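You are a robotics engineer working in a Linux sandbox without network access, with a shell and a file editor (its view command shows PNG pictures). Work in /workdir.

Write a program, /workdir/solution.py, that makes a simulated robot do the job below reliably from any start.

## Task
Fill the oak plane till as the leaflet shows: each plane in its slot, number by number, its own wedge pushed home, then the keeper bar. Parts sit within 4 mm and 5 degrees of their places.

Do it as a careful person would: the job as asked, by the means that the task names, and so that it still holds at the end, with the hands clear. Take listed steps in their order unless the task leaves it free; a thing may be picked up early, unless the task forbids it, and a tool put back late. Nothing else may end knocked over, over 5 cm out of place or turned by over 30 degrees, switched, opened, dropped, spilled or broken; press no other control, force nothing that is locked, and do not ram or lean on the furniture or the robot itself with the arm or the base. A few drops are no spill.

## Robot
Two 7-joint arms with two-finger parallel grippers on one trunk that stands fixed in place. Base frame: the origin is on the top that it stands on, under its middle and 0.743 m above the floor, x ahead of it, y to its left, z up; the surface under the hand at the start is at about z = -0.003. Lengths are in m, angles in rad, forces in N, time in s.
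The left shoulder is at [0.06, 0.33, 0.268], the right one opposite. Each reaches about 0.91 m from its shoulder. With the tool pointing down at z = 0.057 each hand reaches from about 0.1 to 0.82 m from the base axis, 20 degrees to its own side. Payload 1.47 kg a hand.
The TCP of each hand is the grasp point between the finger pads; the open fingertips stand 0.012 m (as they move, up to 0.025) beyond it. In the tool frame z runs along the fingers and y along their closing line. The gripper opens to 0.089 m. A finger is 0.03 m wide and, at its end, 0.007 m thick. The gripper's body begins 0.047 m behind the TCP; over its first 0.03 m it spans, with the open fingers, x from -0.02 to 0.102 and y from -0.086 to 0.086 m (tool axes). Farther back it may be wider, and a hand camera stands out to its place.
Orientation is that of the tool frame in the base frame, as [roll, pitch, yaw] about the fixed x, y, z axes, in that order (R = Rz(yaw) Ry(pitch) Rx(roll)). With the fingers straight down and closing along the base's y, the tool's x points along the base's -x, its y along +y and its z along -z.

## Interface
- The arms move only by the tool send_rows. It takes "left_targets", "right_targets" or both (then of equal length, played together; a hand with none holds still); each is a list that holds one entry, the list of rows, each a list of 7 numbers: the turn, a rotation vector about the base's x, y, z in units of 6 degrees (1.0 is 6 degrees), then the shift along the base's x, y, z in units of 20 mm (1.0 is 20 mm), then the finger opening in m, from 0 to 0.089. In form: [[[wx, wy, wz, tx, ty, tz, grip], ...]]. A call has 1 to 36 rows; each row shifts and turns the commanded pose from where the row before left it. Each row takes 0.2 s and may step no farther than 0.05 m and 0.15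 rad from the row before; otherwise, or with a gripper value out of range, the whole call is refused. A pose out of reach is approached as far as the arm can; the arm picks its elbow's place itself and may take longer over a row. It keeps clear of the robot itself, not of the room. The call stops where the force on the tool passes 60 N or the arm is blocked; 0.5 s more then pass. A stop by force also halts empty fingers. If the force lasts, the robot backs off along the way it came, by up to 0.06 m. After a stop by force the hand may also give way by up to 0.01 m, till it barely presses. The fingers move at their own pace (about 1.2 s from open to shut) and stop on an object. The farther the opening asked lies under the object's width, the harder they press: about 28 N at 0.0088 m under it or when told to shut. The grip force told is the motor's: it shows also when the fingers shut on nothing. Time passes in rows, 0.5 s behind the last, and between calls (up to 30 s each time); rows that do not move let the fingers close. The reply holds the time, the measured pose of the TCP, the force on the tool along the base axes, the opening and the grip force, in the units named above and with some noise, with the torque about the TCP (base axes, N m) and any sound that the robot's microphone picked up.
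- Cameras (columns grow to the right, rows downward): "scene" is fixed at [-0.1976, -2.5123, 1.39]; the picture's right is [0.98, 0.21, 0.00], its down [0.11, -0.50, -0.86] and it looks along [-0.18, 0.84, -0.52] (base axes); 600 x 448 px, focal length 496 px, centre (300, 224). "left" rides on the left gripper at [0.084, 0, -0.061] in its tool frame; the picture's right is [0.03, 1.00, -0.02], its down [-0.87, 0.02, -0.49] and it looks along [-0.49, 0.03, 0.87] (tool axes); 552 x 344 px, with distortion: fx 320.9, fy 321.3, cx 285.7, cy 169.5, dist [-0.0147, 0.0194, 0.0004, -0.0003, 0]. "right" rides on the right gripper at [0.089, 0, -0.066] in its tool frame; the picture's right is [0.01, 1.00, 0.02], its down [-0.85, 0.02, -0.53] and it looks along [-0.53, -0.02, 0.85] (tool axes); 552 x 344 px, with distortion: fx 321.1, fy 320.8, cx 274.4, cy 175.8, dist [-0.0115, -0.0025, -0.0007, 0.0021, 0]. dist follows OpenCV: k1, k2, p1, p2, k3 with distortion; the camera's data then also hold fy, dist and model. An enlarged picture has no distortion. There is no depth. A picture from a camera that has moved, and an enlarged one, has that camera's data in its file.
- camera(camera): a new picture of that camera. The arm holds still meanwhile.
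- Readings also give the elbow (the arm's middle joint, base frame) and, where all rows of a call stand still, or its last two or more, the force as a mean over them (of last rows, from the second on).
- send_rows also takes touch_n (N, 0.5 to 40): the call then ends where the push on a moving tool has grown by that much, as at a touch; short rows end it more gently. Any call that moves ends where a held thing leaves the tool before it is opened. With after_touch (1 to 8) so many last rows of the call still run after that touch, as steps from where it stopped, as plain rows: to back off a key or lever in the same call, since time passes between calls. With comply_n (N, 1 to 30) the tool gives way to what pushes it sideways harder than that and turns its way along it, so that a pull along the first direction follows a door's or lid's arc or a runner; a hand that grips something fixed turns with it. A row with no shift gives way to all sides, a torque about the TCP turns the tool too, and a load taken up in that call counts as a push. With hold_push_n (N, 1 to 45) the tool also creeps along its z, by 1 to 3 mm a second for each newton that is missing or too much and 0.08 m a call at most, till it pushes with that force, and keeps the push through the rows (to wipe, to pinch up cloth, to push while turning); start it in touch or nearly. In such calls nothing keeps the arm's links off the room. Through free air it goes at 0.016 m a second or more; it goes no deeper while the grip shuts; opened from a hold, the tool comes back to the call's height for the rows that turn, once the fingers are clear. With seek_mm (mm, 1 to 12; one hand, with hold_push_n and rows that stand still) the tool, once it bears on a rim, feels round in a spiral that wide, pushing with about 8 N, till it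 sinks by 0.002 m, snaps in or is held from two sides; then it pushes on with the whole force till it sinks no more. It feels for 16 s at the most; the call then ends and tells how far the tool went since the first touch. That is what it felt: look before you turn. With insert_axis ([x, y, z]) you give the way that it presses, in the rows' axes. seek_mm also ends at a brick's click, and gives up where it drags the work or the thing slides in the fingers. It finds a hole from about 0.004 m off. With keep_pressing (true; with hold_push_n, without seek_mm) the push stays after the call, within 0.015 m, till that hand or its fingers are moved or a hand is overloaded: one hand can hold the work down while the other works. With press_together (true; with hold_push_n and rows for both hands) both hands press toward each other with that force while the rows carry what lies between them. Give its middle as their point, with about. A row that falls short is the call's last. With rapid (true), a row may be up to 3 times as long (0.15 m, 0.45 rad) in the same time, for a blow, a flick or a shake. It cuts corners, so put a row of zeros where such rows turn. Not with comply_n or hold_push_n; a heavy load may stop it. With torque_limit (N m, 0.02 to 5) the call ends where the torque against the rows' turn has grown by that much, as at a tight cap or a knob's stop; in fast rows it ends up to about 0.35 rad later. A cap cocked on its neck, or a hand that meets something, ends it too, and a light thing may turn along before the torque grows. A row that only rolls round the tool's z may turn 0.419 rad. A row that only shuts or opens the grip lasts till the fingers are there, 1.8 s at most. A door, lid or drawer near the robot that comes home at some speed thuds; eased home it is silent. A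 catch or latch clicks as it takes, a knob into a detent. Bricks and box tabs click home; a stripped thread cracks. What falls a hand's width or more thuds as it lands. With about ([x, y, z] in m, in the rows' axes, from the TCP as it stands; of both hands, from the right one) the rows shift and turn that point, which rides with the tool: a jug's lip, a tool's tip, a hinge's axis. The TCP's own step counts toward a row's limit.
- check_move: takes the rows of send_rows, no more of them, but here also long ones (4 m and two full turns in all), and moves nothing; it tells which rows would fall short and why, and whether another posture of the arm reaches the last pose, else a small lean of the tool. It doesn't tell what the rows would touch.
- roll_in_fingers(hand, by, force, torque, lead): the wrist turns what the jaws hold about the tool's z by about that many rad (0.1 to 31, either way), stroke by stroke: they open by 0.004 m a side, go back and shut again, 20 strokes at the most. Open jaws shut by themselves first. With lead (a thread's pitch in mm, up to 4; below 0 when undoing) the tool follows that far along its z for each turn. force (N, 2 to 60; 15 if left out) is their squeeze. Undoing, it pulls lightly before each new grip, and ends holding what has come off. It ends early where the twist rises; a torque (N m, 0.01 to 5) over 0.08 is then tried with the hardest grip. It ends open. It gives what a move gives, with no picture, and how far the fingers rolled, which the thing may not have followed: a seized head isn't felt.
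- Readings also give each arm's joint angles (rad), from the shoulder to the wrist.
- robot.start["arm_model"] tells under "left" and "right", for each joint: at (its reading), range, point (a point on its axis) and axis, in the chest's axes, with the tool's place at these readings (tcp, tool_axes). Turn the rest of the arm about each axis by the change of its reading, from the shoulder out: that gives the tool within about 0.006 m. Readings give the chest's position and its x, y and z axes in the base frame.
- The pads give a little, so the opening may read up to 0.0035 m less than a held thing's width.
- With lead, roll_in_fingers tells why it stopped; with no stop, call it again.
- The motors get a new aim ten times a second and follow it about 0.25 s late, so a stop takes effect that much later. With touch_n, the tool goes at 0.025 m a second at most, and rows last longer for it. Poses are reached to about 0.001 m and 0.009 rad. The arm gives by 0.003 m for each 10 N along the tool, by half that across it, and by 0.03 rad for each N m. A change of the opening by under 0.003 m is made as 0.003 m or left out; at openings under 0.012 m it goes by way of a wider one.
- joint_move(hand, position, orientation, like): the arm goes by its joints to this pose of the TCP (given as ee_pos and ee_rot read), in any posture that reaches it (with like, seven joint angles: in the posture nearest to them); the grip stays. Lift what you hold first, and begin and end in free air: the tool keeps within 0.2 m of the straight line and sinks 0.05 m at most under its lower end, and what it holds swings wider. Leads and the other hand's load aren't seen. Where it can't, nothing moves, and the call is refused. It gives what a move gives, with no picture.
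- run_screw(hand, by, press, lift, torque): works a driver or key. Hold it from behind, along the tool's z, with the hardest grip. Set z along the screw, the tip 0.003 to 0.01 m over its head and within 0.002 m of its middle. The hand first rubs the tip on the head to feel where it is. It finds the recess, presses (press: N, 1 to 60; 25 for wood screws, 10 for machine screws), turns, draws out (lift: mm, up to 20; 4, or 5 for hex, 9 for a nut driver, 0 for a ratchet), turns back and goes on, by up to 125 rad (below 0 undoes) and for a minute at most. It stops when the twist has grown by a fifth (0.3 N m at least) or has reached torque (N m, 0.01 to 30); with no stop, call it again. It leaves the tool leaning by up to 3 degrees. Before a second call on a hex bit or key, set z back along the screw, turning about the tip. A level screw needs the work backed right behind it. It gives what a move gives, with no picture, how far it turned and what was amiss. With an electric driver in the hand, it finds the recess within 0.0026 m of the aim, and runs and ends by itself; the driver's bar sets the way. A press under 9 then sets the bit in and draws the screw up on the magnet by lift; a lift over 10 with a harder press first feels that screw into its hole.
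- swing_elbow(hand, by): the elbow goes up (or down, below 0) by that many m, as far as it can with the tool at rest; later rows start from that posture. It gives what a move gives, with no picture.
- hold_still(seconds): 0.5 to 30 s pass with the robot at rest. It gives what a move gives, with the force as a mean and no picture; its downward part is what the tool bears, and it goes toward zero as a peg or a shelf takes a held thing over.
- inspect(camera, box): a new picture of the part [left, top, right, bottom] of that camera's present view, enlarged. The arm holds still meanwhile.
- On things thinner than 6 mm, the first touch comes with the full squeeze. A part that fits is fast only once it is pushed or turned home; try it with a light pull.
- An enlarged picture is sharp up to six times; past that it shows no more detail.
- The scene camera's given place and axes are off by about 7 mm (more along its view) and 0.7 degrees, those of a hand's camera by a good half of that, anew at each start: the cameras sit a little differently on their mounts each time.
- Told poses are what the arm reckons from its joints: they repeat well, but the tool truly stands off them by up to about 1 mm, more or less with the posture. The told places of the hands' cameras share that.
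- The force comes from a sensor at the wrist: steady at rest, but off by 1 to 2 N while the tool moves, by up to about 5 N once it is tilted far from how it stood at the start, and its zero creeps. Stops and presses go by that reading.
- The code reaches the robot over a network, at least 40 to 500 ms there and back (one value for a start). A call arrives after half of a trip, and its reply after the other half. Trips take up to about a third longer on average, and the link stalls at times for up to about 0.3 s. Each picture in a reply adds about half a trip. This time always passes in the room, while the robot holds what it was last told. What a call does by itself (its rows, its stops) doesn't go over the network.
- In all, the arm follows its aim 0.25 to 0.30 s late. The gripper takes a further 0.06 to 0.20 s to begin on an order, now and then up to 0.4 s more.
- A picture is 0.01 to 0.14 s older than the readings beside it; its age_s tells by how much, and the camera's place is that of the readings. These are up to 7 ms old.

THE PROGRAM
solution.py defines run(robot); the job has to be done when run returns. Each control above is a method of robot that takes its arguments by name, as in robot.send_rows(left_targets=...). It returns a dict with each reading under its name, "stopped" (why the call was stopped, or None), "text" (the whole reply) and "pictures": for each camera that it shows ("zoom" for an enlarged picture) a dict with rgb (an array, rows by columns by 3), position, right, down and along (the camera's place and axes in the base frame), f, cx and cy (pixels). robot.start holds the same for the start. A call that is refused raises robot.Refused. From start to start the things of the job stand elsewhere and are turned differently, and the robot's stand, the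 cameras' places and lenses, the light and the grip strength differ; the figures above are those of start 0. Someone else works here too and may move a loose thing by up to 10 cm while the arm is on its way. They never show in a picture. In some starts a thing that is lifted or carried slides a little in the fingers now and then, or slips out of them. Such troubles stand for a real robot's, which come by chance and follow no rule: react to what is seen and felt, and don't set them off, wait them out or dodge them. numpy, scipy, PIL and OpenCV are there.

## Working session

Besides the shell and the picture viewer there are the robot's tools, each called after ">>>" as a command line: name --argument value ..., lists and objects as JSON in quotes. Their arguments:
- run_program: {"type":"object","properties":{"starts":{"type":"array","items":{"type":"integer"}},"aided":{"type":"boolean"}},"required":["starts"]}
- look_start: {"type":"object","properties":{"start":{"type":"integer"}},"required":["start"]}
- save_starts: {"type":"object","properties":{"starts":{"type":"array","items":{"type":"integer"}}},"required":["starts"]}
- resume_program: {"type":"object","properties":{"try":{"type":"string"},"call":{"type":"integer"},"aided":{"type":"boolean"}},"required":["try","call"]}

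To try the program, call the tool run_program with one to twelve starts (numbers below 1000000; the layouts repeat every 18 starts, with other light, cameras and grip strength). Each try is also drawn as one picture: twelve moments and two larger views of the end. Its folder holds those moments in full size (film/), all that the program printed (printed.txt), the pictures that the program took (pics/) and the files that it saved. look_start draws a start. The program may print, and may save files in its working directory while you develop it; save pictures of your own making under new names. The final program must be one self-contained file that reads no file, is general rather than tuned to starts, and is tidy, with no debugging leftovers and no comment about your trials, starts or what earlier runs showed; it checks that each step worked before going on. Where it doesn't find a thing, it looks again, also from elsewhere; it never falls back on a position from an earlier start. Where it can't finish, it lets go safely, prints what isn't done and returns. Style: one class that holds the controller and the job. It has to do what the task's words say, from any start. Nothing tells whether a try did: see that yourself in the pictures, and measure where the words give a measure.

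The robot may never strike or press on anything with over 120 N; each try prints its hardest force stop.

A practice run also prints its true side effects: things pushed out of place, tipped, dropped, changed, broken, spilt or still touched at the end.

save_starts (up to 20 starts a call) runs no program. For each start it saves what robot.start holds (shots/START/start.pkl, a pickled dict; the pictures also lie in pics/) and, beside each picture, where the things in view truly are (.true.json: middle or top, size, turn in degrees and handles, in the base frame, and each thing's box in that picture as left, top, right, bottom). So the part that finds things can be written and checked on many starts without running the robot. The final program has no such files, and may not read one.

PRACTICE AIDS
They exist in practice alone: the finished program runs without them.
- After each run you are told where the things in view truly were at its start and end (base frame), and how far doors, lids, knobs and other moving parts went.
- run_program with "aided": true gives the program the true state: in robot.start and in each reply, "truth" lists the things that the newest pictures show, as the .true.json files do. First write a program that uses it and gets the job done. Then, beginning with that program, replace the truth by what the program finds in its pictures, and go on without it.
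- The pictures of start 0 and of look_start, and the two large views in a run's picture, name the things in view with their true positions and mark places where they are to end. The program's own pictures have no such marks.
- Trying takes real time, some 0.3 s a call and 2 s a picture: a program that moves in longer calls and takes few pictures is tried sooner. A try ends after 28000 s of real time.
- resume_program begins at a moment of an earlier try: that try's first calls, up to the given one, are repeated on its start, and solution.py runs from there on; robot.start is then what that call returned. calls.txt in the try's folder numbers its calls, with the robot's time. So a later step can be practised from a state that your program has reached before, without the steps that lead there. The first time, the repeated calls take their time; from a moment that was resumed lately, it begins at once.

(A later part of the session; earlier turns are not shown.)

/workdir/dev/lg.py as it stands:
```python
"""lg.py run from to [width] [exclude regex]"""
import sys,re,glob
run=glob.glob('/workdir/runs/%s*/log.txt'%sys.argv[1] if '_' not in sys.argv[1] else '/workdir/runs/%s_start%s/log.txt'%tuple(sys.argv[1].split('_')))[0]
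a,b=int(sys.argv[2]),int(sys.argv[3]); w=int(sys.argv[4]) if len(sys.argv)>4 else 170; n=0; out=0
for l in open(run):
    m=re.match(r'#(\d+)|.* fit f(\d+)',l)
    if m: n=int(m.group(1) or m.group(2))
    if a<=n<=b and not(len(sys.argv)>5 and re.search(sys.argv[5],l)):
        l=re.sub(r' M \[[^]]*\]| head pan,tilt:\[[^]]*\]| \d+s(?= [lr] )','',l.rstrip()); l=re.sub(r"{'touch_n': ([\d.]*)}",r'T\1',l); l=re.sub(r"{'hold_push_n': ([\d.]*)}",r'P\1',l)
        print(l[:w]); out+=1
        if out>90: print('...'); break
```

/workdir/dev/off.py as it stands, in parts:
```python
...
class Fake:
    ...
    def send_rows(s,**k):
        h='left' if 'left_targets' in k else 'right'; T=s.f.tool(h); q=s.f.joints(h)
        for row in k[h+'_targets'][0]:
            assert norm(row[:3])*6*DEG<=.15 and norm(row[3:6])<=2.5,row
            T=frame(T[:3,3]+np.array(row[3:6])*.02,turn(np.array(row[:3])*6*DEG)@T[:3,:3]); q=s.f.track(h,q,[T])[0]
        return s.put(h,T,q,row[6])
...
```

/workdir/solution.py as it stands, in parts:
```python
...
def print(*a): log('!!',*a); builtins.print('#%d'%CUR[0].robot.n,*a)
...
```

```bash
cd /workdir && python3 dev/lg.py 018_12 200 300 210 'swing|reg |aim_cam|oak_till|go<|find '  | cut -c1-200 | head -85
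```

```text
#200 r enter<put_in 3 [270.5 192.8 202.3] [-179.7 5.3 -1.5] F [1.1,0.8,-3.0] g 10.1 21 stops so far:1,the hardest at 67 N
 MOVED orange plane [0.328,0.191,0.054] 178.0 0 [0.019,0.09] by [-1. -1. 2.]
 TRUE orange wedge [0.283,0.193,0.143] 178.0 55 [0.086,0.2] by [-1. 0. 2.]
#201 r drive<put_in 25 T22 [305.5 195. 157.7] [-179.7 6.3 -1. ] F [-0.5,-1.0,0.8] g 10.1 21 STOP row 23 : touch stops so far:1,the hardest at 67 N
 MOVED orange plane [0.33,0.193,0.052] 178.0 1 [0.016,0.087] by [2. 2. -2.]
 TRUE orange wedge [0.315,0.194,0.1] 176.0 57 [0.041,0.158] by [32. 1. -43.]
#202 r drive<put_in 1 [305.5 195. 157.7] [-179.7 6.2 -1.1] F [-0.1,-0.7,0.3] g 10.1 21 stops so far:1,the hardest at 67 N
#203 r set_fingers<let_go 1 [305.5 195.8 157.9] [-179.2 6.2 -1. ] F [-0.1,0.9,0.3] g 17.3 0 stops so far:1,the hardest at 67 N
 MOVED orange plane [0.33,0.192,0.052] 178.0 0 [0.016,0.087] by [0. -1. 0.]
 fit f0205_orange_plane measure_place share 0.74 of 38 change [-0.5 0.2 -0. 0. 0. -0. ] ERR [-1.3 -1.1 0.3] 0.6
 fit f0205_orange_wedge seat share 0.75 of 45 change [-0.7 -0.3 2.5 0. 1.2 0.1] ERR [0.7 -2.1 -2.3] 0.7
 off place [-5.6 -0.3 2.5 0. 1.2 0.1]
#207 l set_fingers<press 1 [324.4 296.1 277. ] [-179.9 25.7 73.6] F [-1.1,0.1,1.1] g 0.0 16 stops so far:1,the hardest at 67 N
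#210 l press<install 19 T40 [280. 190.6 176.5] [179.9 -14.3 -1.3] F [-0.7,-0.1,0.6] g 0.0 16 STOP row 15 : touch stops so far:1,the hardest at 67 N
#211 l press<install 2 [269.5 192.4 185.7] [179.9 -14.9 -1.4] F [-0.6,0.1,0.1] g 0.0 16 stops so far:1,the hardest at 67 N
 fit f0215_orange_plane measure_place share 0.76 of 40 change [-0.1 0.2 -0. 0. 0. -0.1] ERR [-1.3 -0.7 0.4] -0.5
 fit f0215_orange_wedge seat share 0.51 of 49 change [0.5 0. -0.2 0. -0.1 -0. ] ERR [-6.3 -1.3 4.2] 0.5
 off place [-14.1 0. -0.2 0. -0.1 -0. ]
#217 r set_fingers<press 1 [269.9 -494.9 480.1] [-179.9 0.2 -80. ] F [-0.4,1.2,0.0] g 0.0 15 stops so far:1,the hardest at 67 N
#220 r press<install 23 T40 [273.8 201. 174.5] [-179. -15.1 -0.6] F [-21.1,-4.4,27.9] g 0.0 14 stops so far:1,the hardest at 67 N
 MOVED orange plane [0.33,0.193,0.052] 178.0 3 [0.016,0.088] by [0. 1. 0.]
 MOVED orange wedge [0.315,0.197,0.099] 172.0 57 [0.041,0.158] by [0. 4. 0.]
#221 r press<install 2 [273.6 186.6 174.4] [179.7 -15.1 -1.9] F [-2.3,2.3,3.2] g 0.0 16 stops so far:1,the hardest at 67 N
 MOVED orange plane [0.33,0.19,0.052] 178.0 2 [0.016,0.088] by [0. -3. 0.]
 MOVED orange wedge [0.315,0.189,0.099] -179.0 57 [0.041,0.157] by [0. -8. 0.]
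!! Trouble: the right arm didn't get there: it fell short.
#222 r set_fingers<let_go 1 [273.5 186.8 174.6] [179.4 -15.1 -1.7] F [-2.7,1.5,3.5] g 8.0 0 stops so far:1,the hardest at 67 N
 MOVED orange plane [0.33,0.191,0.052] 178.0 0 [0.016,0.087] by [0. 1. 0.]
 MOVED orange wedge [0.315,0.192,0.099] 177.0 57 [0.041,0.157] by [0. 3. 0.]
== orange wedge 1 #223
#225 l set_fingers<press 1 [270.1 494.4 479.5] [-179.9 0. 80.1] F [-0.2,0.0,0.7] g 0.0 11 stops so far:1,the hardest at 67 N
#228 l press<install 23 T40 [275.8 192.1 174.3] [179.7 -14.8 -1.3] F [-1.1,-0.3,2.3] g 0.0 11 STOP row 19 : touch stops so far:1,the hardest at 67 N
#229 l press<install 2 [260.2 194.3 189.9] [-179.8 -15.3 -1.4] F [-0.2,0.1,0.5] g 0.0 11 stops so far:1,the hardest at 67 N
 fit f0233_orange_plane measure_place share 0.76 of 41 change [-0.2 -0.2 0. 0. 0. -0.1] ERR [-1.3 -0.1 0.6] 0.4
 fit f0233_orange_wedge seat share 0.77 of 45 change [-0.8 -0.3 2.4 0. 1.5 0.1] ERR [0.6 -1. -1. ] 0.5
 off place [-5.7 -0.3 2.4 0. 1.5 0.1]
#235 r set_fingers<press 1 [270. -494.6 480.3] [-179.8 -0.1 -79.9] F [-0.8,0.8,0.0] g 0.0 17 stops so far:1,the hardest at 67 N
#238 r press<install 19 T40 [273.7 199.9 171.2] [-178.8 -24.9 -1.4] F [-17.1,-3.2,23.5] g 0.0 15 stops so far:1,the hardest at 67 N
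 MOVED orange plane [0.331,0.193,0.052] 178.0 3 [0.016,0.088] by [1. 2. 0.]
 MOVED orange wedge [0.316,0.197,0.098] 171.0 56 [0.039,0.156] by [1. 5. -1.]
#239 r press<install 2 [273.1 187.7 171.5] [179.9 -24.9 -1.8] F [-2.9,2.7,3.2] g 0.0 17 stops so far:1,the hardest at 67 N
 MOVED orange plane [0.33,0.19,0.052] 178.0 2 [0.016,0.088] by [-1. -3. 0.]
 MOVED orange wedge [0.316,0.19,0.097] 179.0 56 [0.039,0.155] by [0. -7. -1.]
!! Trouble: the right arm didn't get there: it fell short.
#240 r set_fingers<let_go 1 [273. 187.8 172.2] [179.9 -24.9 -1.9] F [-1.1,0.2,2.1] g 7.6 0 stops so far:1,the hardest at 67 N
 MOVED orange plane [0.33,0.193,0.052] 178.0 3 [0.016,0.088] by [0. 3. 0.]
 MOVED orange wedge [0.316,0.197,0.097] 172.0 56 [0.039,0.155] by [0. 7. 0.]
 MOVED orange plane [0.33,0.191,0.052] 178.0 0 [0.016,0.087] by [0. -2. 0.]
 MOVED orange wedge [0.316,0.192,0.097] 176.0 56 [0.039,0.155] by [0. -5. 0.]
== orange wedge 2 #241
#243 l set_fingers<press 1 [270.4 494.6 479.8] [180. 0.1 80.1] F [-0.3,0.0,0.7] g 0.0 17 stops so far:1,the hardest at 67 N
#246 l press<install 19 T40 [281.1 191.2 173.3] [179.9 -14.9 -1.4] F [-2.2,-0.4,3.7] g 0.0 15 STOP row 16 : touch stops so far:1,the hardest at 67 N
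#247 l press<install 2 [268.7 193.4 185.3] [-180. -14.9 -1.9] F [-0.3,-0.1,0.5] g 0.0 18 stops so far:1,the hardest at 67 N
 fit f0251_orange_plane measure_place share 0.78 of 40 change [-0. -0.2 0. 0. 0. -0.1] ERR [-1.3 -0.2 0.7] -0.7
 fit f0251_orange_wedge seat share 0.84 of 44 change [-2.9 -0.3 2.1 0. 0.9 0.1] ERR [0.9 -1.1 -1.3] 1.4
 off place [-2.9 -0.3 2.1 0. 0.9 0.1]
#253 r set_fingers<press 1 [270.3 -494.5 480.4] [-179.9 -0.2 -79.9] F [-0.8,0.9,-0.1] g 0.0 17 stops so far:1,the hardest at 67 N
#256 r press<install 17 T40 [273.9 199.3 168.6] [-178.6 -25. -1.5] F [-13.4,-0.1,18.7] g 0.0 15 stops so far:1,the hardest at 67 N
 MOVED orange plane [0.331,0.193,0.052] 178.0 3 [0.016,0.088] by [1. 2. 0.]
 MOVED orange wedge [0.317,0.197,0.096] 171.0 56 [0.038,0.153] by [1. 5. -1.]
#257 r press<install 2 [274.1 185.8 169.1] [179.5 -24.8 -1.9] F [-2.2,1.0,1.0] g 0.0 17 stops so far:1,the hardest at 67 N
 MOVED orange plane [0.331,0.191,0.052] 178.0 0 [0.016,0.087] by [0. -2. 0.]
 MOVED orange wedge [0.317,0.192,0.095] 177.0 56 [0.037,0.153] by [0. -5. -1.]
!! Trouble: the right arm didn't get there: it fell short.
#258 r set_fingers<let_go 1 [274.1 185.9 169.8] [179.4 -24.9 -2. ] F [-1.5,0.7,1.3] g 8.0 0 stops so far:1,the hardest at 67 N
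== orange wedge 3 #259
#261 l set_fingers<press 1 [270.2 494.6 479.7] [-180. 0. 80.1] F [-0.4,-0.1,0.8] g 0.0 17 stops so far:1,the hardest at 67 N
#264 l press<install 17 T40 [280.6 191.5 171.2] [-179.9 -14.5 -1.4] F [-0.4,-0.3,0.7] g 0.0 17 STOP row 16 : touch stops so far:1,the hardest at 67 N
#265 l press<install 2 [270.7 192.6 183.3] [179.9 -15.7 -1.8] F [-0.4,0.0,0.5] g 0.0 16 stops so far:1,the hardest at 67 N
 fit f0269_orange_plane measure_place share 0.79 of 40 change [-0. -0.1 0. 0. 0. -0. ] ERR [-2.4 -0.1 0.8] -0.7
 fit f0269_orange_wedge seat share 0.80 of 44 change [-1.1 -0.2 1.7 0. 0.6 0. ] ERR [0.6 -0.9 -1. ] 1.4
 off place [-1.1 -0.2 1.7 0. 0.6 0. ]
== cream wedge 0 #269
 grip right (4,50,13,3,0) open 14
#271 r set_fingers<pick 1 [269.9 -494.3 480.6] [-180. 0. -80.] F [-0.9,1.0,-0.3] g 24.9 0 stops so far:1,the hardest at 67 N
#273 r pick<fetch 7 [283.6 -105.8 139.4] [179.6 -50. -0.7] F [-0.9,1.0,-0.1] g 24.9 0 stops so far:1,the hardest at 67 N
 fit f0274_cream_wedge pick share 0.90 of 44 change [0.3 0.1 -0.2 0. 0. 0. ] ERR [0.5 -1. -0.7] 0.0
#275 r close_on<pick 6 [284.6 -106.3 79.4] [-179.7 -50. -1.2] F [-1.0,0.9,-0.1] g 24.9 0 stops so far:1,the hardest at 67 N
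#276 r close_on<pick 4 T6 [284.9 -106. 40.1] [-179.7 -50. -1.2] F [-0.9,1.3,-0.1] g 24.9 0 stops so far:1,the hardest at 67 N
#277 r set_fingers<close_on 1 [284.8 -105.7 39.1] [-179.7 -50. -1.2] F [-0.7,1.1,-0.2] g 11.6 21 stops so far:1,the hardest at 67 N
#278 r pick<fetch 4 [284.4 -106.7 79.9] [-179.7 -49.9 -1.2] F [-1.2,1.0,-0.3] g 11.6 21 stops so far:1,the hardest at 67 N
 TRUE cream wedge [0.34,-0.107,0.055] 179.0 0 [0.043,0.067] by [0. -1. 40.]
 TRUE cream wedge [0.34,-0.107,0.188] 179.0 0 [0.176,0.2] by [0. 0. 133.]
 TRUE cream wedge [0.276,0.142,0.172] 179.0 55 [0.115,0.23] by [-64. 249. -16.]
 fit f0284_cream_plane measure_place share 0.80 of 75 change [-1.5 0.5 0. 0. 0. 0. ] ERR [-0.9 -0.6 0.3] 0.2
```

```bash
cd /workdir && cat dev/phys.py | head -30; cat dev/base.py | head -60; sed -n 198,206p runs/018_start12/calls.txt | cut -c1-150
```

```text
def true_pose(f,thing):
    o=f.robot.truth['oak plane till' if thing.name=='till' else thing.name]; c=np.array(o['centre']); a=o['yaw']*DEG; s=f.scale; z0=f.top
    if thing.kind=='till': return level([*c[:2],z0],a+np.pi/2)
    if thing.kind=='leaflet': return level([*c[:2],z0],a+np.pi/2)@frame([-.0965,0,0])
    if thing.kind=='plane': return level([*c[:2],z0],a+np.pi)
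    if thing.kind=='wedge': return level([*c[:2],z0+(.008*s if o['foot_top_z'][0]>z0+.004 else 0)],a+np.pi)@frame([-.0485*s,0,0])
    return level([*c[:2],z0],a)
def run(robot):
    f=Logged(robot); T=f.robot.truth
    fv=[v for h in HANDS for v in f.calibrate_on_fingers(h)]
    f.walls=[np.array([0,-1,0,-.76])]
    for y in(0.05,-.15,-.36):
        f.travel('right',[f.vantage('right',np.array([.36,y,0]),.42,-90*DEG)]); f.shoot('right')
    f.travel('left',[f.vantage('left',np.array([.34,.4,0]),.43,-90*DEG)]); f.shoot('left')
    f.set_scale((T['oak plane till']['size'][0]+T['oak plane till']['size'][1])/.5076); f.top=T['oak plane till']['foot_top_z'][0]
    def oracle():
        for t in f.things:
            if t.pose is None and (t.name in T or t.name=='till'): t.pose=true_pose(f,t)
    oracle(); tv=[]; f.walls=[-np.r_[f.till.pose[:3,i],f.till.pose[:3,i]@f.till.pose[:3,3]+d] for i,d in((0,.41),(1,.617))]
    for h in HANDS:
        f.park('right' if h=='left' else 'left')
        for yaw,d in((-90,.42),(180,.36),(90,.40)):
            try: f.travel(h,[f.vantage(h,f.till.pose[:3,3],d,(yaw+e)*DEG) for e in(0,30,-30,60,-60)]); tv.append(f.shoot(h,apply(f.till.pose,f.till.shape.points)))
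            except RuntimeError as e: print(e)
    s0,z0=f.scale,f.top; f.keep('cal',fv+tv)
    print('cal',f.calibrate_on_till(fv,tv),f.scale/s0,f.top-z0,[six(E) for E in f.camera_errors.values()],six(f.till.pose)-six(true_pose(f,f.till)),[v.image.shape for v in tv])
    oracle(); last=None
    for part in f.parts:
        h='left' if part.kind=='plane' else 'right'
        print('=====',part.name)
import numpy as np, cv2, pickle
from scipy.spatial.transform import Rotation as Rot
DOWN=np.diag([-1.,1.,-1.])
def rv(v): return cv2.Rodrigues(np.asarray(v,float))[0]
def Rz(a): return rv([0,0,a])
def Ry(a): return rv([0,a,0])
def Rx(a): return rv([a,0,0])
def logR(R): return Rot.from_matrix(R).as_rotvec()
def wrap(a): return (a+np.pi)%(2*np.pi)-np.pi
rad=np.radians
np.set_printoptions(precision=4,suppress=True,linewidth=200)
def split(R):
    z=R[:,2]; ax=np.cross([0,0,-1.],z); n=np.linalg.norm(ax)
    sw=ax/max(n,1e-9)*np.arctan2(n,-z[2]); M=rv(-sw)@R@DOWN
    return sw,np.arctan2(M[1,0],M[0,0])
class B:
    def __init__(s,robot):
        s.r=robot; s.last=robot.start; s.n=0; s.model=robot.start['arm_model']; s.chest=np.array(robot.start['chest position'])
        s.grip={h:robot.start[h+'_gripper_width'] for h in('left','right')}
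        s.mount={}
        for h in s.grip:
            p,R=s.pose(h); c=robot.start['pictures'][h]
            s.mount[h]=(R.T@(c['position']-p),R.T@np.array([c['right'],c['down'],c['along']]).T)
        s.truth={o['name']:o for o in robot.start.get('truth',[])}
    def pose(s,h):
        return np.array(s.last[h+'_ee_pos']),Rot.from_euler('xyz',s.last[h+'_ee_rot']).as_matrix()
    def fk(s,h,q):
        m=s.model[h]; R=np.eye(3); t=s.chest.copy(); P=[];A=[]
        for i in range(7):
            a=np.array(m['axis'][i]);c=np.array(m['point'][i]); P.append(R@c+t);A.append(R@a)
            Q=rv(a*(q[i]-m['at'][i])); t=t+R@(c-Q@c); R=R@Q
        return R@m['tcp']+t,R@np.array(m['tool_axes']).T,np.array(P),np.array(A)
    def ik(s,h,q,p,R,it=6):
        q=q.copy()
        for _ in range(it):
            pp,RR,P,A=s.fk(h,q); e=np.r_[p-pp,.3*logR(R@RR.T)]
            J=np.vstack([np.cross(A,pp-P).T,.3*A.T])
            q+=J.T@np.linalg.solve(J@J.T+1e-4*np.eye(6),e)
        return q
    def move(s,h,p=None,R=None,g=None,step=0.04,astep=0.13,settle=0,**kw):
        p0,R0=s.pose(h)
        p=p0 if p is None else np.array(p,float); R=R0 if R is None else R
        if g is not None: s.grip[h]=g
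        s0,y0=split(R0); s1,y1=split(R); dy=wrap(y1-y0)
        at=lambda t:(p0+t*(p-p0),rv(s0+t*(s1-s0))@Rz(y0+t*dy)@DOWN)
        q=np.array(s.last[h+'_joint angles'])
        for t in np.linspace(0,1,15)[1:]: q=s.ik(h,q,*at(t))
        sign=1 if h=='left' else -1
        dy+=sign*(wrap(q[6])-q[6]); q[6]=wrap(q[6])
        n=int(max(1,np.ceil(np.linalg.norm(p-p0)/step),np.ceil((abs(dy)+np.linalg.norm(s1-s0))/astep)))
        P=[at(i/n) for i in range(n+1)]
        rows=[list(logR(b[1]@a[1].T)/rad(6))+list((b[0]-a[0])/.02)+[s.grip[h]] for a,b in zip(P,P[1:])]+[[0]*6+[s.grip[h]]]*settle
        for i in range(0,len(rows),36):
            s.last=s.r.send_rows(**{h+'_targets':[[list(map(float,r)) for r in rows[i:i+36]]]},**kw)
            if s.last['stopped']: print('stopped',s.last['stopped']); break
        pp,RR=s.pose(h)
        print(h,'t',s.last['clock'],'err mm',(pp-p)*1e3,'mrad',logR(RR@R.T).round(3)*1e3,'q',s.last[h+'_joint angles'],'pred',q.round(2))
        return s.last
    def look(s,h,target,dist,az,tilt,up=8):
        """camera heading az, tilt from vertical; target `up` degrees off the axis, away from the fingers"""
198 387.7 s send_rows
199 390.5 s send_rows
200 391.7 s send_rows
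201 396.9 s send_rows
202 397.7 s send_rows
203 399.0 s send_rows
204 400.6 s send_rows
205 400.7 s inspect
206 404.2 s joint_move
```

```bash
cd /workdir && cat > dev/raw.py <<'EOF'
import numpy as np,cv2,re
from scipy.spatial.transform import Rotation
np.set_printoptions(precision=1,suppress=True,linewidth=220)
D=np.pi/180
def rv(v): return cv2.Rodrigues(np.asarray(v,float))[0]
class Raw:
    def __init__(s,r,h,yaw,colour,scale):
        s.r=r; s.h=h; s.o='left' if h=='right' else 'right'; s.last=r.start; s.R=rv([0,0,yaw*D])@rv([0,55*D,0]); s.p0=s.pos(); s.colour=colour; s.scale=scale; s.g=0
    def pos(s): return np.array(s.last[s.h+'_ee_pos'])
    def go(s,shifts,look=True,**k):
        s.last=s.r.send_rows(**{s.h+'_targets':[[[0,0,0,*map(float,s.R@np.array(d,float)/20),s.g] for d in shifts]]},**k); L=s.last
        t=''
        if look:
            T={o['name']:o for o in s.r.camera(camera=s.o)['truth']}; w,p=T.get(s.colour+' wedge'),T.get(s.colour+' plane')
            if w and p: t='W %s tilt %s yaw %s | P %s %s'%((np.subtract(w['centre'],p['centre'])@s.R*1e3/s.scale)+[37.7,0,-12],w['tilt'],w['yaw'],p['centre'],p['tilt'])
        snd=re.findall(r'(?i)[^\n]*(?:sound|click|thud|heard)[^\n]*',L['text'])
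        print((s.pos()-s.p0)@s.R*1e3,'F',np.array(L[s.h+'_contact_force'])@s.R,'M',np.array(L[s.h+'_wrist_torque'])@s.R,np.degrees(L[s.h+'_ee_rot']),t,'STOP' if L['stopped'] else '',*snd)
        return np.array(L[s.h+'_contact_force'])@s.R
EOF
cat dev/raw.py - > solution.py <<'EOF'
def run(robot):
    r=Raw(robot,'right',-1.5,'orange',1.04)
    for i in range(24):
        F=r.go([[2,0,0]]*(3 if 3<i<9 else 1)+[[0,0,0]]*0)
        if F[0]<-45: break
    print(r.last['text'])
EOF
```

```text
(no output)
```

>>> resume_program --try "018_start12" --call 200 --aided true

```text
start 12: the program ran to its end; ended at 417 s after 48 calls; force stops 1, the hardest at 67 N; side effects: tl wedge1 is still touched; picture: runs/019_start12/film.png
truly, at the start (base frame, m): black plane middle [0.236, 0.474, 0.03], turned 178.0 degrees; black wedge middle [0.339, -0.196, 0.015], turned 179.0 degrees; orange plane middle [0.247, 0.531, 0.03], turned 168.0 degrees; orange wedge middle [0.341, -0.061, 0.015], turned 179.0 degrees; cream plane middle [0.377, 0.656, 0.03], turned -21.0 degrees; cream wedge middle [0.34, -0.106, 0.015], turned 179.0 degrees; red plane middle [0.284, 0.311, 0.03], turned 177.0 degrees; red wedge middle [0.338, -0.241, 0.015], turned 179.0 degrees; brown plane middle [0.372, 0.401, 0.03], turned 16.0 degrees; brown wedge middle [0.339, -0.151, 0.015], turned 179.0 degrees; keeper bar middle [0.363, -0.342, 0.002], turned 20.0 degrees; leaflet middle [0.571, 0.066, 0.127], turned -92.0 degrees; oak plane till middle [0.324, 0.125, 0.053], turned -92.0 degrees; wedge rest middle [0.337, -0.151, 0.002], turned -91.0 degrees
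truly, at the end (base frame, m): black plane middle [0.332, 0.237, 0.052], turned 179.0 degrees; black wedge middle [0.32, 0.237, 0.091], turned 179.0 degrees; orange plane middle [0.331, 0.193, 0.052], turned 178.0 degrees; orange wedge middle [0.314, 0.195, 0.101], turned 176.0 degrees; cream plane middle [0.328, 0.141, 0.052], turned 178.0 degrees; cream wedge middle [0.34, -0.106, 0.015], turned 179.0 degrees; red plane middle [0.326, 0.085, 0.052], turned 179.0 degrees; red wedge middle [0.338, -0.241, 0.015], turned 179.0 degrees; brown plane middle [0.325, 0.024, 0.052], turned 179.0 degrees; brown wedge middle [0.339, -0.151, 0.015], turned 179.0 degrees; keeper bar middle [0.363, -0.342, 0.002], turned 20.0 degrees; oak plane till middle [0.324, 0.125, 0.053], turned -92.0 degrees; leaflet middle [0.571, 0.066, 0.127], turned -92.0 degrees; wedge rest middle [0.337, -0.151, 0.002], turned -91.0 degrees
052] 1 
[34.3  3.9  2. ] F [-18.8  -2.1   2. ] M [-0.2  0.4 -0.3] [-179.4    6.1   -1.1] W [-29.    1.2   1.8] tilt 56 yaw 176.0 | P [0.33, 0.193, 0.052] 1 
[37.4  3.7  3. ] F [-17.4  -2.1   2.7] M [-0.2  0.2 -0.3] [-179.4    6.    -1.2] W [-25.7   1.3   3. ] tilt 56 yaw 176.0 | P [0.33, 0.193, 0.052] 1 
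[38.7  3.9  3.4] F [-17.7  -1.9   2.7] M [-0.2  0.3 -0.3] [-179.4    5.9   -1.2] W [-24.4   1.3   3.3] tilt 56 yaw 176.0 | P [0.33, 0.193, 0.052] 1 
[40.8  3.4  3.3] F [-18.4  -2.3   2.7] M [-0.2  0.3 -0.3] [-179.4    6.    -1.2] W [-22.3   1.3   2.9] tilt 56 yaw 176.0 | P [0.33, 0.193, 0.052] 1 
[43.5  3.9  3.2] F [-18.4  -3.    2.6] M [-0.2  0.3 -0.3] [-179.5    6.    -1.2] W [-19.6   1.4   3.4] tilt 56 yaw 176.0 | P [0.33, 0.193, 0.052] 1 
[44.4  3.5  3.4] F [-18.1  -1.9   2.6] M [-0.2  0.3 -0.3] [-179.4    6.    -1.2] W [-18.8   1.4   2.9] tilt 56 yaw 176.0 | P [0.33, 0.193, 0.052] 1 
[47.1  3.9  3.1] F [-18.6  -2.7   2.2] M [-0.3  0.2 -0.4] [-179.5    6.1   -1.2] W [-16.7   1.4   2.5] tilt 56 yaw 176.0 | P [0.33, 0.193, 0.052] 1 
[48.7  3.4  2.9] F [-18.4  -2.1   2. ] M [-0.2  0.3 -0.3] [-179.4    6.1   -1.1] W [-14.5   1.4   2.2] tilt 56 yaw 177.0 | P [0.33, 0.193, 0.052] 1 
[51.3  3.9  2.9] F [-18.6  -3.1   2.1] M [-0.2  0.3 -0.3] [-179.6    6.1   -1.2] W [-12.4   1.5   1.9] tilt 56 yaw 176.0 | P [0.33, 0.193, 0.052] 1 
[52.5  3.7  2.7] F [-18.4  -2.1   1.6] M [-0.2  0.3 -0.3] [-179.4    6.1   -1.1] W [-11.1   1.5   2.1] tilt 56 yaw 176.0 | P [0.33, 0.193, 0.052] 1 
[54.2  4.   2.5] F [-18.5  -2.9   1.5] M [-0.2  0.3 -0.3] [-179.6    6.1   -1.2] W [-10.3   1.5   1.6] tilt 56 yaw 176.0 | P [0.331, 0.193, 0.052] 1 
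clock: 416.9
left_ee_pos: [0.3246, 0.2959, 0.2772]
left_ee_rot: [-3.14, 0.448, 1.284]
left_contact_force: [-0.9, 0.1, 1.1]
left_wrist_torque: [0.05, -0.16, 0.08]
left_gripper_width: 0.0887
left_grip_force: 0.1
left_joint angles: [-0.232, -0.597, 0.007, 2.452, 0.391, 1.524, 0.991]
left_elbow: [-0.058, 0.302, 0.54]
right_ee_pos: [0.3035, 0.1958, 0.1591]
right_ee_rot: [-3.135, 0.107, -0.021]
right_contact_force: [-9.4, -2.7, 16.0]
right_wrist_torque: [-0.41, 0.28, 0.01]
right_gripper_width: 0.0104
right_grip_force: 20.7
right_joint angles: [1.208, 0.461, -0.129, 1.621, 0.175, 1.11, 1.03]
right_elbow: [0.129, -0.1671, 0.507]
right joints allow a turn about the tool's z of: [2.269, -4.712]
chest position: [-0.0001, -0.0001, 0.2681]
chest axes: [[1.0, 0.0, 0.0002], [0.0, 1.0, 0.0001], [-0.0002, -0.0001, 1.0]]
stops so far: 1, the hardest at 67 N
```

```bash
cd /workdir && head -14 runs/019_start12/printed.txt; cat dev/raw.py - > solution.py <<'EOF'
def run(robot):
    r=Raw(robot,'right',-1.5,'orange',1.04)
    r.go([[5,0,0]]*10)
    for i in range(16):
        F=r.go([[2,0,0]])
        if F[0]<-45: break
EOF
```

```text
[2.  0.2 0.3] F [ 2.   1.  -0.7] M [-0.1 -0.  -0.1] [-179.7    5.5   -1.5] W [-57.2  -0.2   1.6] tilt 56 yaw 179.0 | P [0.328, 0.192, 0.052] 0 
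[2.1 0.4 0.5] F [-0.5  1.2 -1.3] M [-0.1 -0.  -0.1] [-179.7    5.5   -1.4] W [-56.7  -0.1   2.4] tilt 56 yaw 179.0 | P [0.328, 0.192, 0.052] 0 
[3.3 0.7 0.9] F [-3.3  0.7 -0.4] M [-0.1 -0.1 -0.1] [-179.7    5.4   -1.5] W [-56.4  -0.2   1.1] tilt 55 yaw 179.0 | P [0.33, 0.192, 0.052] 0 
[3.6 1.5 0.9] F [-7.6 -0.1 -0.3] M [-0.2  0.  -0.2] [-179.7    5.6   -1.4] W [-57.2   0.8   1.6] tilt 55 yaw 179.0 | P [0.33, 0.192, 0.052] 0 
[4.1 2.9 1.7] F [-14.6  -0.6   0.2] M [-0.2  0.2 -0.3] [-179.5    5.9   -1.1] W [-56.7   1.8   2.4] tilt 56 yaw 177.0 | P [0.33, 0.192, 0.052] 0 
[7.7 3.6 1.9] F [-18.4  -1.1   1.4] M [-0.2  0.4 -0.3] [-179.4    6.2   -1.1] W [-53.2   1.8   2.3] tilt 56 yaw 176.0 | P [0.33, 0.192, 0.052] 0 
[12.7  3.7  2.3] F [-19.2  -1.7   1.2] M [-0.2  0.4 -0.3] [-179.3    6.2   -1.1] W [-49.    1.9   1.7] tilt 56 yaw 176.0 | P [0.33, 0.192, 0.052] 0 
[18.2  4.   2.5] F [-19.3  -1.9   1.7] M [-0.2  0.3 -0.3] [-179.4    6.1   -1.1] W [-42.8   2.    2.1] tilt 56 yaw 176.0 | P [0.33, 0.192, 0.052] 0 
[24.7  4.   2.2] F [-19.1  -2.2   1.8] M [-0.2  0.3 -0.3] [-179.4    6.1   -1.1] W [-37.2   1.1   1.7] tilt 56 yaw 176.0 | P [0.33, 0.193, 0.052] 1 
[26.5  4.   2.2] F [-18.8  -2.1   2. ] M [-0.2  0.3 -0.3] [-179.4    6.1   -1.1] W [-35.9   1.1   1.9] tilt 56 yaw 176.0 | P [0.33, 0.193, 0.052] 1 
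[28.5  4.   2.2] F [-18.9  -2.    1.7] M [-0.2  0.3 -0.3] [-179.4    6.1   -1.1] W [-33.8   1.1   1.6] tilt 56 yaw 176.0 | P [0.33, 0.193, 0.052] 1 
[30.3  4.1  2.2] F [-19.1  -1.8   1.8] M [-0.2  0.3 -0.3] [-179.4    6.1   -1.1] W [-32.4   1.2   1.8] tilt 56 yaw 176.0 | P [0.33, 0.193, 0.052] 1 
[32.1  3.9  2.2] F [-19.3  -2.    2. ] M [-0.2  0.3 -0.3] [-179.4    6.1   -1.1] W [-30.3   1.2   1.5] tilt 56 yaw 176.0 | P [0.33, 0.193, 0.052] 1 
[34.3  3.9  2. ] F [-18.8  -2.1   2. ] M [-0.2  0.4 -0.3] [-179.4    6.1   -1.1] W [-29.    1.2   1.8] tilt 56 yaw 176.0 | P [0.33, 0.193, 0.052] 1 
```

>>> resume_program --try "018_start12" --call 200 --aided true

```text
start 12: the program ran to its end; ended at 410 s after 34 calls; force stops 0; side effects: tl wedge1 is still touched; picture: runs/020_start12/film.png
truly, at the start (base frame, m): black plane middle [0.236, 0.474, 0.03], turned 178.0 degrees; black wedge middle [0.339, -0.196, 0.015], turned 179.0 degrees; orange plane middle [0.247, 0.531, 0.03], turned 168.0 degrees; orange wedge middle [0.341, -0.061, 0.015], turned 179.0 degrees; cream plane middle [0.377, 0.656, 0.03], turned -21.0 degrees; cream wedge middle [0.34, -0.106, 0.015], turned 179.0 degrees; red plane middle [0.284, 0.311, 0.03], turned 177.0 degrees; red wedge middle [0.338, -0.241, 0.015], turned 179.0 degrees; brown plane middle [0.372, 0.401, 0.03], turned 16.0 degrees; brown wedge middle [0.339, -0.151, 0.015], turned 179.0 degrees; keeper bar middle [0.363, -0.342, 0.002], turned 20.0 degrees; leaflet middle [0.571, 0.066, 0.127], turned -92.0 degrees; oak plane till middle [0.324, 0.125, 0.053], turned -92.0 degrees; wedge rest middle [0.337, -0.151, 0.002], turned -91.0 degrees
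truly, at the end (base frame, m): black plane middle [0.332, 0.237, 0.052], turned 179.0 degrees; black wedge middle [0.32, 0.237, 0.091], turned 179.0 degrees; orange plane middle [0.33, 0.193, 0.052], turned 178.0 degrees; orange wedge middle [0.316, 0.195, 0.098], turned 176.0 degrees; cream plane middle [0.328, 0.141, 0.052], turned 178.0 degrees; cream wedge middle [0.34, -0.106, 0.015], turned 179.0 degrees; red plane middle [0.326, 0.085, 0.052], turned 179.0 degrees; red wedge middle [0.338, -0.241, 0.015], turned 179.0 degrees; brown plane middle [0.325, 0.024, 0.052], turned 179.0 degrees; brown wedge middle [0.339, -0.151, 0.015], turned 179.0 degrees; keeper bar middle [0.363, -0.342, 0.002], turned 20.0 degrees; oak plane till middle [0.324, 0.125, 0.053], turned -92.0 degrees; leaflet middle [0.571, 0.066, 0.127], turned -92.0 degrees; wedge rest middle [0.337, -0.151, 0.002], turned -91.0 degrees
7] F [-18.1  -2.5   3.6] M [-0.3  0.3 -0.4] [-179.3    6.    -1.1] W [-26.    1.3   4.4] tilt 57 yaw 176.0 | P [0.329, 0.193, 0.052] 0 
[39.1  3.9  4.5] F [-17.8  -2.2   3.5] M [-0.2  0.3 -0.3] [-179.4    5.9   -1.1] W [-23.8   1.3   4. ] tilt 57 yaw 176.0 | P [0.329, 0.193, 0.052] 1 
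[40.7  3.5  4.6] F [-18.1  -2.5   3.1] M [-0.2  0.3 -0.3] [-179.3    6.    -1.1] W [-23.1   1.3   3.5] tilt 57 yaw 176.0 | P [0.33, 0.193, 0.052] 1 
[42.9  3.6  4.6] F [-18.4  -2.2   3.5] M [-0.2  0.3 -0.3] [-179.3    6.    -1.1] W [-20.9   1.4   3.2] tilt 57 yaw 176.0 | P [0.33, 0.193, 0.052] 1 
[45.5  3.7  4.4] F [-18.   -2.2   3.2] M [-0.2  0.3 -0.3] [-179.3    6.    -1.1] W [-18.8   1.4   2.9] tilt 57 yaw 176.0 | P [0.33, 0.193, 0.052] 1 
[47.1  3.8  4.4] F [-18.4  -2.9   3.2] M [-0.3  0.3 -0.4] [-179.4    6.    -1.1] W [-16.7   1.4   2.5] tilt 57 yaw 176.0 | P [0.33, 0.193, 0.052] 1 
[48.8  3.6  3.9] F [-18.3  -2.3   3.4] M [-0.2  0.3 -0.3] [-179.3    6.    -1.1] W [-15.3   1.4   2.8] tilt 57 yaw 176.0 | P [0.33, 0.193, 0.052] 1 
[50.9  3.8  4. ] F [-18.5  -2.5   2.8] M [-0.2  0.3 -0.3] [-179.3    6.    -1.1] W [-13.2   1.5   2.5] tilt 57 yaw 176.0 | P [0.33, 0.193, 0.052] 1 
[52.6  4.3  3.8] F [-18.4  -3.4   3.2] M [-0.2  0.3 -0.3] [-179.4    6.    -1.1] W [-11.9   1.5   2.7] tilt 57 yaw 176.0 | P [0.33, 0.193, 0.052] 1 
[53.7  4.1  3.9] F [-19.3  -2.9   2.9] M [-0.2  0.2 -0.3] [-179.3    5.9   -1. ] W [-10.5   1.5   2.9] tilt 57 yaw 176.0 | P [0.33, 0.193, 0.052] 1 
[56.1  4.4  3.3] F [-19.8  -3.    2.7] M [-0.3  0.3 -0.4] [-179.3    6.    -1. ] W [-8.4  1.5  2.6] tilt 57 yaw 176.0 | P [0.33, 0.193, 0.052] 1 
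[56.4  4.7  3.3] F [-21.8  -3.7   2.4] M [-0.3  0.3 -0.4] [-179.3    6.1   -0.9] W [-8.4  1.5  2.6] tilt 57 yaw 176.0 | P [0.33, 0.193, 0.052] 1 
[61.2  4.2  2.5] F [-18.3  -2.8   2. ] M [-0.3  0.2 -0.3] [-179.6    6.    -1. ] W [-7.6  1.5  2.1] tilt 57 yaw 176.0 | P [0.33, 0.193, 0.052] 1 
[61.4  4.3  2.6] F [-20.8  -3.7   2. ] M [-0.3  0.3 -0.4] [-179.5    6.    -0.9] W [-7.6  1.5  2.1] tilt 57 yaw 176.0 | P [0.33, 0.193, 0.052] 1 
[61.4  4.4  2.5] F [-23.1  -4.6   1.7] M [-0.4  0.3 -0.4] [-179.5    6.2   -0.8] W [-7.6  1.5  2.1] tilt 57 yaw 176.0 | P [0.33, 0.193, 0.052] 1 
[66.5  4.   1.9] F [-18.6  -3.6   1.4] M [-0.3  0.3 -0.3] [-179.5    6.1   -0.9] W [-6.3  1.6  2.3] tilt 56 yaw 176.0 | P [0.33, 0.193, 0.052] 1 
[66.7  4.4  1.9] F [-22.5  -5.9   0.9] M [-0.4  0.3 -0.4] [-179.6    6.2   -0.8] W [-6.3  1.6  2.3] tilt 56 yaw 176.0 | P [0.33, 0.193, 0.052] 2
```

```bash
cd /workdir && cat dev/raw.py - > solution.py <<'EOF'
def run(robot):
    r=Raw(robot,'left',-1.5,'orange',1.04)
    r.go([[5,0,0]]*2)
    for i in range(14):
        F=r.go([[2,0,0]])
        if F[0]<-50: break
EOF
```

```text
(no output)
```

>>> resume_program --try "018_start12" --call 209 --aided true

```text
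start 12: the program ran to its end; ended at 424 s after 26 calls; force stops 0; side effects: tl wedge1 is still touched; tl wedge1 does not stay where it was left; picture: runs/021_start12/film.png
truly, at the start (base frame, m): black plane middle [0.236, 0.474, 0.03], turned 178.0 degrees; black wedge middle [0.339, -0.196, 0.015], turned 179.0 degrees; orange plane middle [0.247, 0.531, 0.03], turned 168.0 degrees; orange wedge middle [0.341, -0.061, 0.015], turned 179.0 degrees; cream plane middle [0.377, 0.656, 0.03], turned -21.0 degrees; cream wedge middle [0.34, -0.106, 0.015], turned 179.0 degrees; red plane middle [0.284, 0.311, 0.03], turned 177.0 degrees; red wedge middle [0.338, -0.241, 0.015], turned 179.0 degrees; brown plane middle [0.372, 0.401, 0.03], turned 16.0 degrees; brown wedge middle [0.339, -0.151, 0.015], turned 179.0 degrees; keeper bar middle [0.363, -0.342, 0.002], turned 20.0 degrees; leaflet middle [0.571, 0.066, 0.127], turned -92.0 degrees; oak plane till middle [0.324, 0.125, 0.053], turned -92.0 degrees; wedge rest middle [0.337, -0.151, 0.002], turned -91.0 degrees
truly, at the end (base frame, m): black plane middle [0.332, 0.237, 0.052], turned 179.0 degrees; black wedge middle [0.32, 0.238, 0.091], turned 178.0 degrees; orange plane middle [0.331, 0.192, 0.052], turned 178.0 degrees; orange wedge middle [0.317, 0.192, 0.098], turned 179.0 degrees; cream plane middle [0.328, 0.141, 0.052], turned 178.0 degrees; cream wedge middle [0.34, -0.106, 0.015], turned 179.0 degrees; red plane middle [0.327, 0.085, 0.052], turned 179.0 degrees; red wedge middle [0.338, -0.241, 0.015], turned 179.0 degrees; brown plane middle [0.325, 0.024, 0.052], turned 178.0 degrees; brown wedge middle [0.339, -0.151, 0.015], turned 179.0 degrees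; keeper bar middle [0.363, -0.342, 0.002], turned 20.0 degrees; oak plane till middle [0.325, 0.125, 0.053], turned -92.0 degrees; leaflet middle [0.571, 0.066, 0.127], turned -92.0 degrees; wedge rest middle [0.337, -0.151, 0.002], turned -91.0 degrees
[ 9.2 -0.4  0.1] F [-0.8 -0.  -0.3] M [ 0.  -0.1  0. ] [-179.8  -14.8   -1.3] W [-8.4  0.6  2.6] tilt 57 yaw 178.0 | P [0.33, 0.192, 0.052] 0 
[12.2  0.8 -0.3] F [-0.8 -0.  -0.2] M [-0.  -0.1  0. ] [-179.8  -14.8   -1.3] W [-8.4  0.6  2.6] tilt 57 yaw 178.0 | P [0.33, 0.192, 0.052] 0 
[12.6  0.5  0.3] F [-3.5 -0.4 -0.7] M [-0.  -0.1  0. ] [-179.9  -14.8   -1.3] W [-8.4  0.6  2.6] tilt 57 yaw 178.0 | P [0.33, 0.192, 0.052] 0 
[12.7  0.   0.7] F [-12.5   0.5  -3. ] M [0.  0.  0.1] [-179.8  -14.7   -1.3] W [-8.4  0.6  2.6] tilt 57 yaw 178.0 | P [0.33, 0.192, 0.052] 0 
[13.  -0.6  1. ] F [-15.    1.   -3.3] M [0.  0.  0.1] [-179.8  -14.7   -1.3] W [-8.4  0.6  2.6] tilt 57 yaw 178.0 | P [0.33, 0.192, 0.052] 0 
[13.2 -0.6  1.4] F [-21.1   0.6  -4.3] M [0.  0.1 0.1] [-179.9  -14.6   -1.2] W [-8.4  0.6  2.6] tilt 57 yaw 178.0 | P [0.33, 0.192, 0.052] 0 
[13.3 -0.9  1.6] F [-29.2   0.5  -7.2] M [0.  0.2 0.2] [-179.9  -14.4   -1.2] W [-7.6  0.6  2.1] tilt 57 yaw 178.0 | P [0.33, 0.192, 0.052] 0 
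[13.5 -1.4  1.6] F [-31.4   1.1  -7.2] M [-0.   0.2  0.2] [-179.9  -14.4   -1.2] W [-7.6 -0.4  2.1] tilt 57 yaw 178.0 | P [0.33, 0.192, 0.052] 0 
[13.7 -1.3  2.1] F [-37.7   0.5  -8.9] M [0.  0.3 0.2] [-179.9  -14.3   -1.2] W [-7.6 -0.4  2.1] tilt 57 yaw 178.0 | P [0.331, 0.192, 0.052] 0 
[14.5 -1.5  3.1] F [-40.2   0.8  -9.1] M [-0.   0.4  0.2] [180.  -14.3  -1.2] W [-8.1 -0.4  1.3] tilt 57 yaw 179.0 | P [0.331, 0.192, 0.052] 0 
[15.2 -2.2  3.4] F [-46.3   1.3 -10.5] M [-0.1  0.5  0.2] [180.  -14.2  -1.1] W [-7.6 -0.4  2.1] tilt 57 yaw 179.0 | P [0.331, 0.192, 0.052] 0 
[15.8 -2.7  3.3] F [-48.9   1.9 -10.2] M [-0.1  0.6  0.3] [180.  -14.2  -1. ] W [-6.8 -0.4  1.6] tilt 57 yaw 179.0 | P [0.331, 0.192, 0.052] 0 
[16.3 -2.   3.4] F [-52.2   1.5 -11.3] M [-0.   0.6  0.2] [179.9 -14.1  -1.1] W [-6.3 -0.4  2.3] tilt 56 yaw 179.0 | P [0.331, 0.192, 0.052] 0
```

```bash
cd /workdir && cat dev/raw.py - > solution.py <<'EOF'
def run(robot):
    r=Raw(robot,'left',-1.5,'orange',1.04)
    r.go([[6,0,0]]*2)
    for i in range(14):
        F=r.go([[1.6,0,-1.2]])
        if F[0]<-40: break
    r.go([[-6,0,3]]*3)
EOF
```

```text
(no output)
```

>>> resume_program --try "018_start12" --call 209 --aided true

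```text
start 12: the program ran to its end; ended at 427 s after 32 calls; force stops 0; side effects: the hand isn't clear of tl wedge1; picture: runs/022_start12/film.png
truly, at the start (base frame, m): black plane middle [0.236, 0.474, 0.03], turned 178.0 degrees; black wedge middle [0.339, -0.196, 0.015], turned 179.0 degrees; orange plane middle [0.247, 0.531, 0.03], turned 168.0 degrees; orange wedge middle [0.341, -0.061, 0.015], turned 179.0 degrees; cream plane middle [0.377, 0.656, 0.03], turned -21.0 degrees; cream wedge middle [0.34, -0.106, 0.015], turned 179.0 degrees; red plane middle [0.284, 0.311, 0.03], turned 177.0 degrees; red wedge middle [0.338, -0.241, 0.015], turned 179.0 degrees; brown plane middle [0.372, 0.401, 0.03], turned 16.0 degrees; brown wedge middle [0.339, -0.151, 0.015], turned 179.0 degrees; keeper bar middle [0.363, -0.342, 0.002], turned 20.0 degrees; leaflet middle [0.571, 0.066, 0.127], turned -92.0 degrees; oak plane till middle [0.324, 0.125, 0.053], turned -92.0 degrees; wedge rest middle [0.337, -0.151, 0.002], turned -91.0 degrees
truly, at the end (base frame, m): black plane middle [0.332, 0.237, 0.052], turned 179.0 degrees; black wedge middle [0.32, 0.237, 0.091], turned 179.0 degrees; orange plane middle [0.33, 0.192, 0.052], turned 179.0 degrees; orange wedge middle [0.318, 0.192, 0.091], turned -180.0 degrees; cream plane middle [0.327, 0.141, 0.052], turned 178.0 degrees; cream wedge middle [0.34, -0.106, 0.015], turned 179.0 degrees; red plane middle [0.326, 0.085, 0.052], turned 179.0 degrees; red wedge middle [0.338, -0.241, 0.015], turned 179.0 degrees; brown plane middle [0.325, 0.024, 0.052], turned 179.0 degrees; brown wedge middle [0.339, -0.151, 0.015], turned 179.0 degrees; keeper bar middle [0.363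, -0.342, 0.002], turned 20.0 degrees; oak plane till middle [0.324, 0.125, 0.053], turned -92.0 degrees; leaflet middle [0.571, 0.066, 0.127], turned -92.0 degrees; wedge rest middle [0.337, -0.151, 0.002], turned -91.0 degrees
[12.  -0.1 -0.2] F [-0.7  0.1 -0.3] M [-0.  -0.1  0. ] [-179.8  -14.8   -1.3] W [-8.4  0.6  2.6] tilt 57 yaw 178.0 | P [0.33, 0.192, 0.052] 0 
[12.1 -0.4 -0.3] F [-2.1 -0.2  0.6] M [ 0.  -0.1  0. ] [-179.9  -14.9   -1.3] W [-8.4  0.6  2.6] tilt 57 yaw 178.0 | P [0.33, 0.192, 0.052] 0 
[12.5 -0.5 -0.4] F [-7.4  0.8  1.4] M [ 0.  -0.1  0.1] [-179.9  -15.    -1.3] W [-8.4  0.6  2.6] tilt 57 yaw 178.0 | P [0.33, 0.192, 0.052] 0 
[12.5 -0.3 -0.4] F [-11.5   0.9   1.7] M [ 0.  -0.1  0.1] [-179.9  -15.1   -1.3] W [-8.4  0.6  2.6] tilt 57 yaw 178.0 | P [0.33, 0.192, 0.052] 0 
[12.6 -0.6 -0.5] F [-15.7   1.1   1.8] M [ 0.  -0.1  0.1] [-180.   -15.2   -1.2] W [-7.6  0.6  2.1] tilt 57 yaw 178.0 | P [0.33, 0.192, 0.052] 0 
[12.8 -1.7 -1.1] F [-17.    1.4   3.8] M [ 0.  -0.1  0.1] [179.9 -15.4  -1.2] W [-7.6 -0.4  2.1] tilt 57 yaw 179.0 | P [0.33, 0.192, 0.052] 0 
[14.  -2.2 -1.5] F [-18.    0.7   3.9] M [ 0.  -0.1  0.1] [179.8 -15.5  -1.2] W [-6.3 -0.4  2.3] tilt 56 yaw 179.0 | P [0.33, 0.192, 0.052] 0 
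[15.4 -2.2 -3. ] F [-17.9   0.8   3.4] M [ 0.  -0.1  0.1] [179.9 -15.4  -1.2] W [-4.7 -0.4  1.2] tilt 56 yaw 179.0 | P [0.33, 0.192, 0.052] 0 
[16.9 -2.2 -4.6] F [-18.3   0.5   3.7] M [ 0.  -0.1  0.1] [179.9 -15.4  -1.2] W [-3.9 -0.4  0.7] tilt 55 yaw 179.0 | P [0.33, 0.192, 0.052] 0 
[18.3 -2.5 -4.6] F [-19.7   0.8   3.8] M [ 0.  -0.1  0.1] [179.9 -15.5  -1.2] W [-1.8 -0.3  0.4] tilt 55 yaw 180.0 | P [0.33, 0.192, 0.052] 0 
[19.4 -2.2 -4.7] F [-20.8   0.1   5. ] M [ 0.  -0.2  0.1] [179.8 -15.7  -1.2] W [-1.8 -0.3  0.4] tilt 55 yaw 179.0 | P [0.33, 0.192, 0.052] 0 
[19.9 -3.  -4.8] F [-22.4   2.2   7.7] M [ 0.1 -0.2  0.1] [179.8 -15.9  -1.3] W [-0.4 -0.3  0.6] tilt 55 yaw 180.0 | P [0.33, 0.192, 0.052] 0 
[20.2 -3.1 -4.8] F [-24.4   2.    7.6] M [ 0.1 -0.2  0.1] [179.8 -15.9  -1.2] W [-0.4 -0.3  0.6] tilt 55 yaw -180.0 | P [0.33, 0.192, 0.052] 0 
[20.6 -3.6 -4.7] F [-25.4   2.3  11. ] M [ 0.1 -0.3  0.2] [179.7 -16.2  -1.2] W [ 0.4 -1.3  0.1] tilt 55 yaw -179.0 | P [0.33, 0.192, 0.052] 0 
[20.9 -3.6 -4.7] F [-30.5   2.7  10.8] M [ 0.1 -0.2  0.1] [179.7 -16.3  -1.2] W [ 0.4 -1.3  0.1] tilt 55 yaw -179.0 | P [0.33, 0.192, 0.052] 0 
[16.3  0.1 -8.8] F [-0.5 -0.  -0.3] M [-0.  -0.1  0. ] [-179.8  -14.9   -1.3] W [ 0.4 -0.3  0.1] tilt 55 yaw -180.0 | P [0.33, 0.192, 0.052] 0
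```

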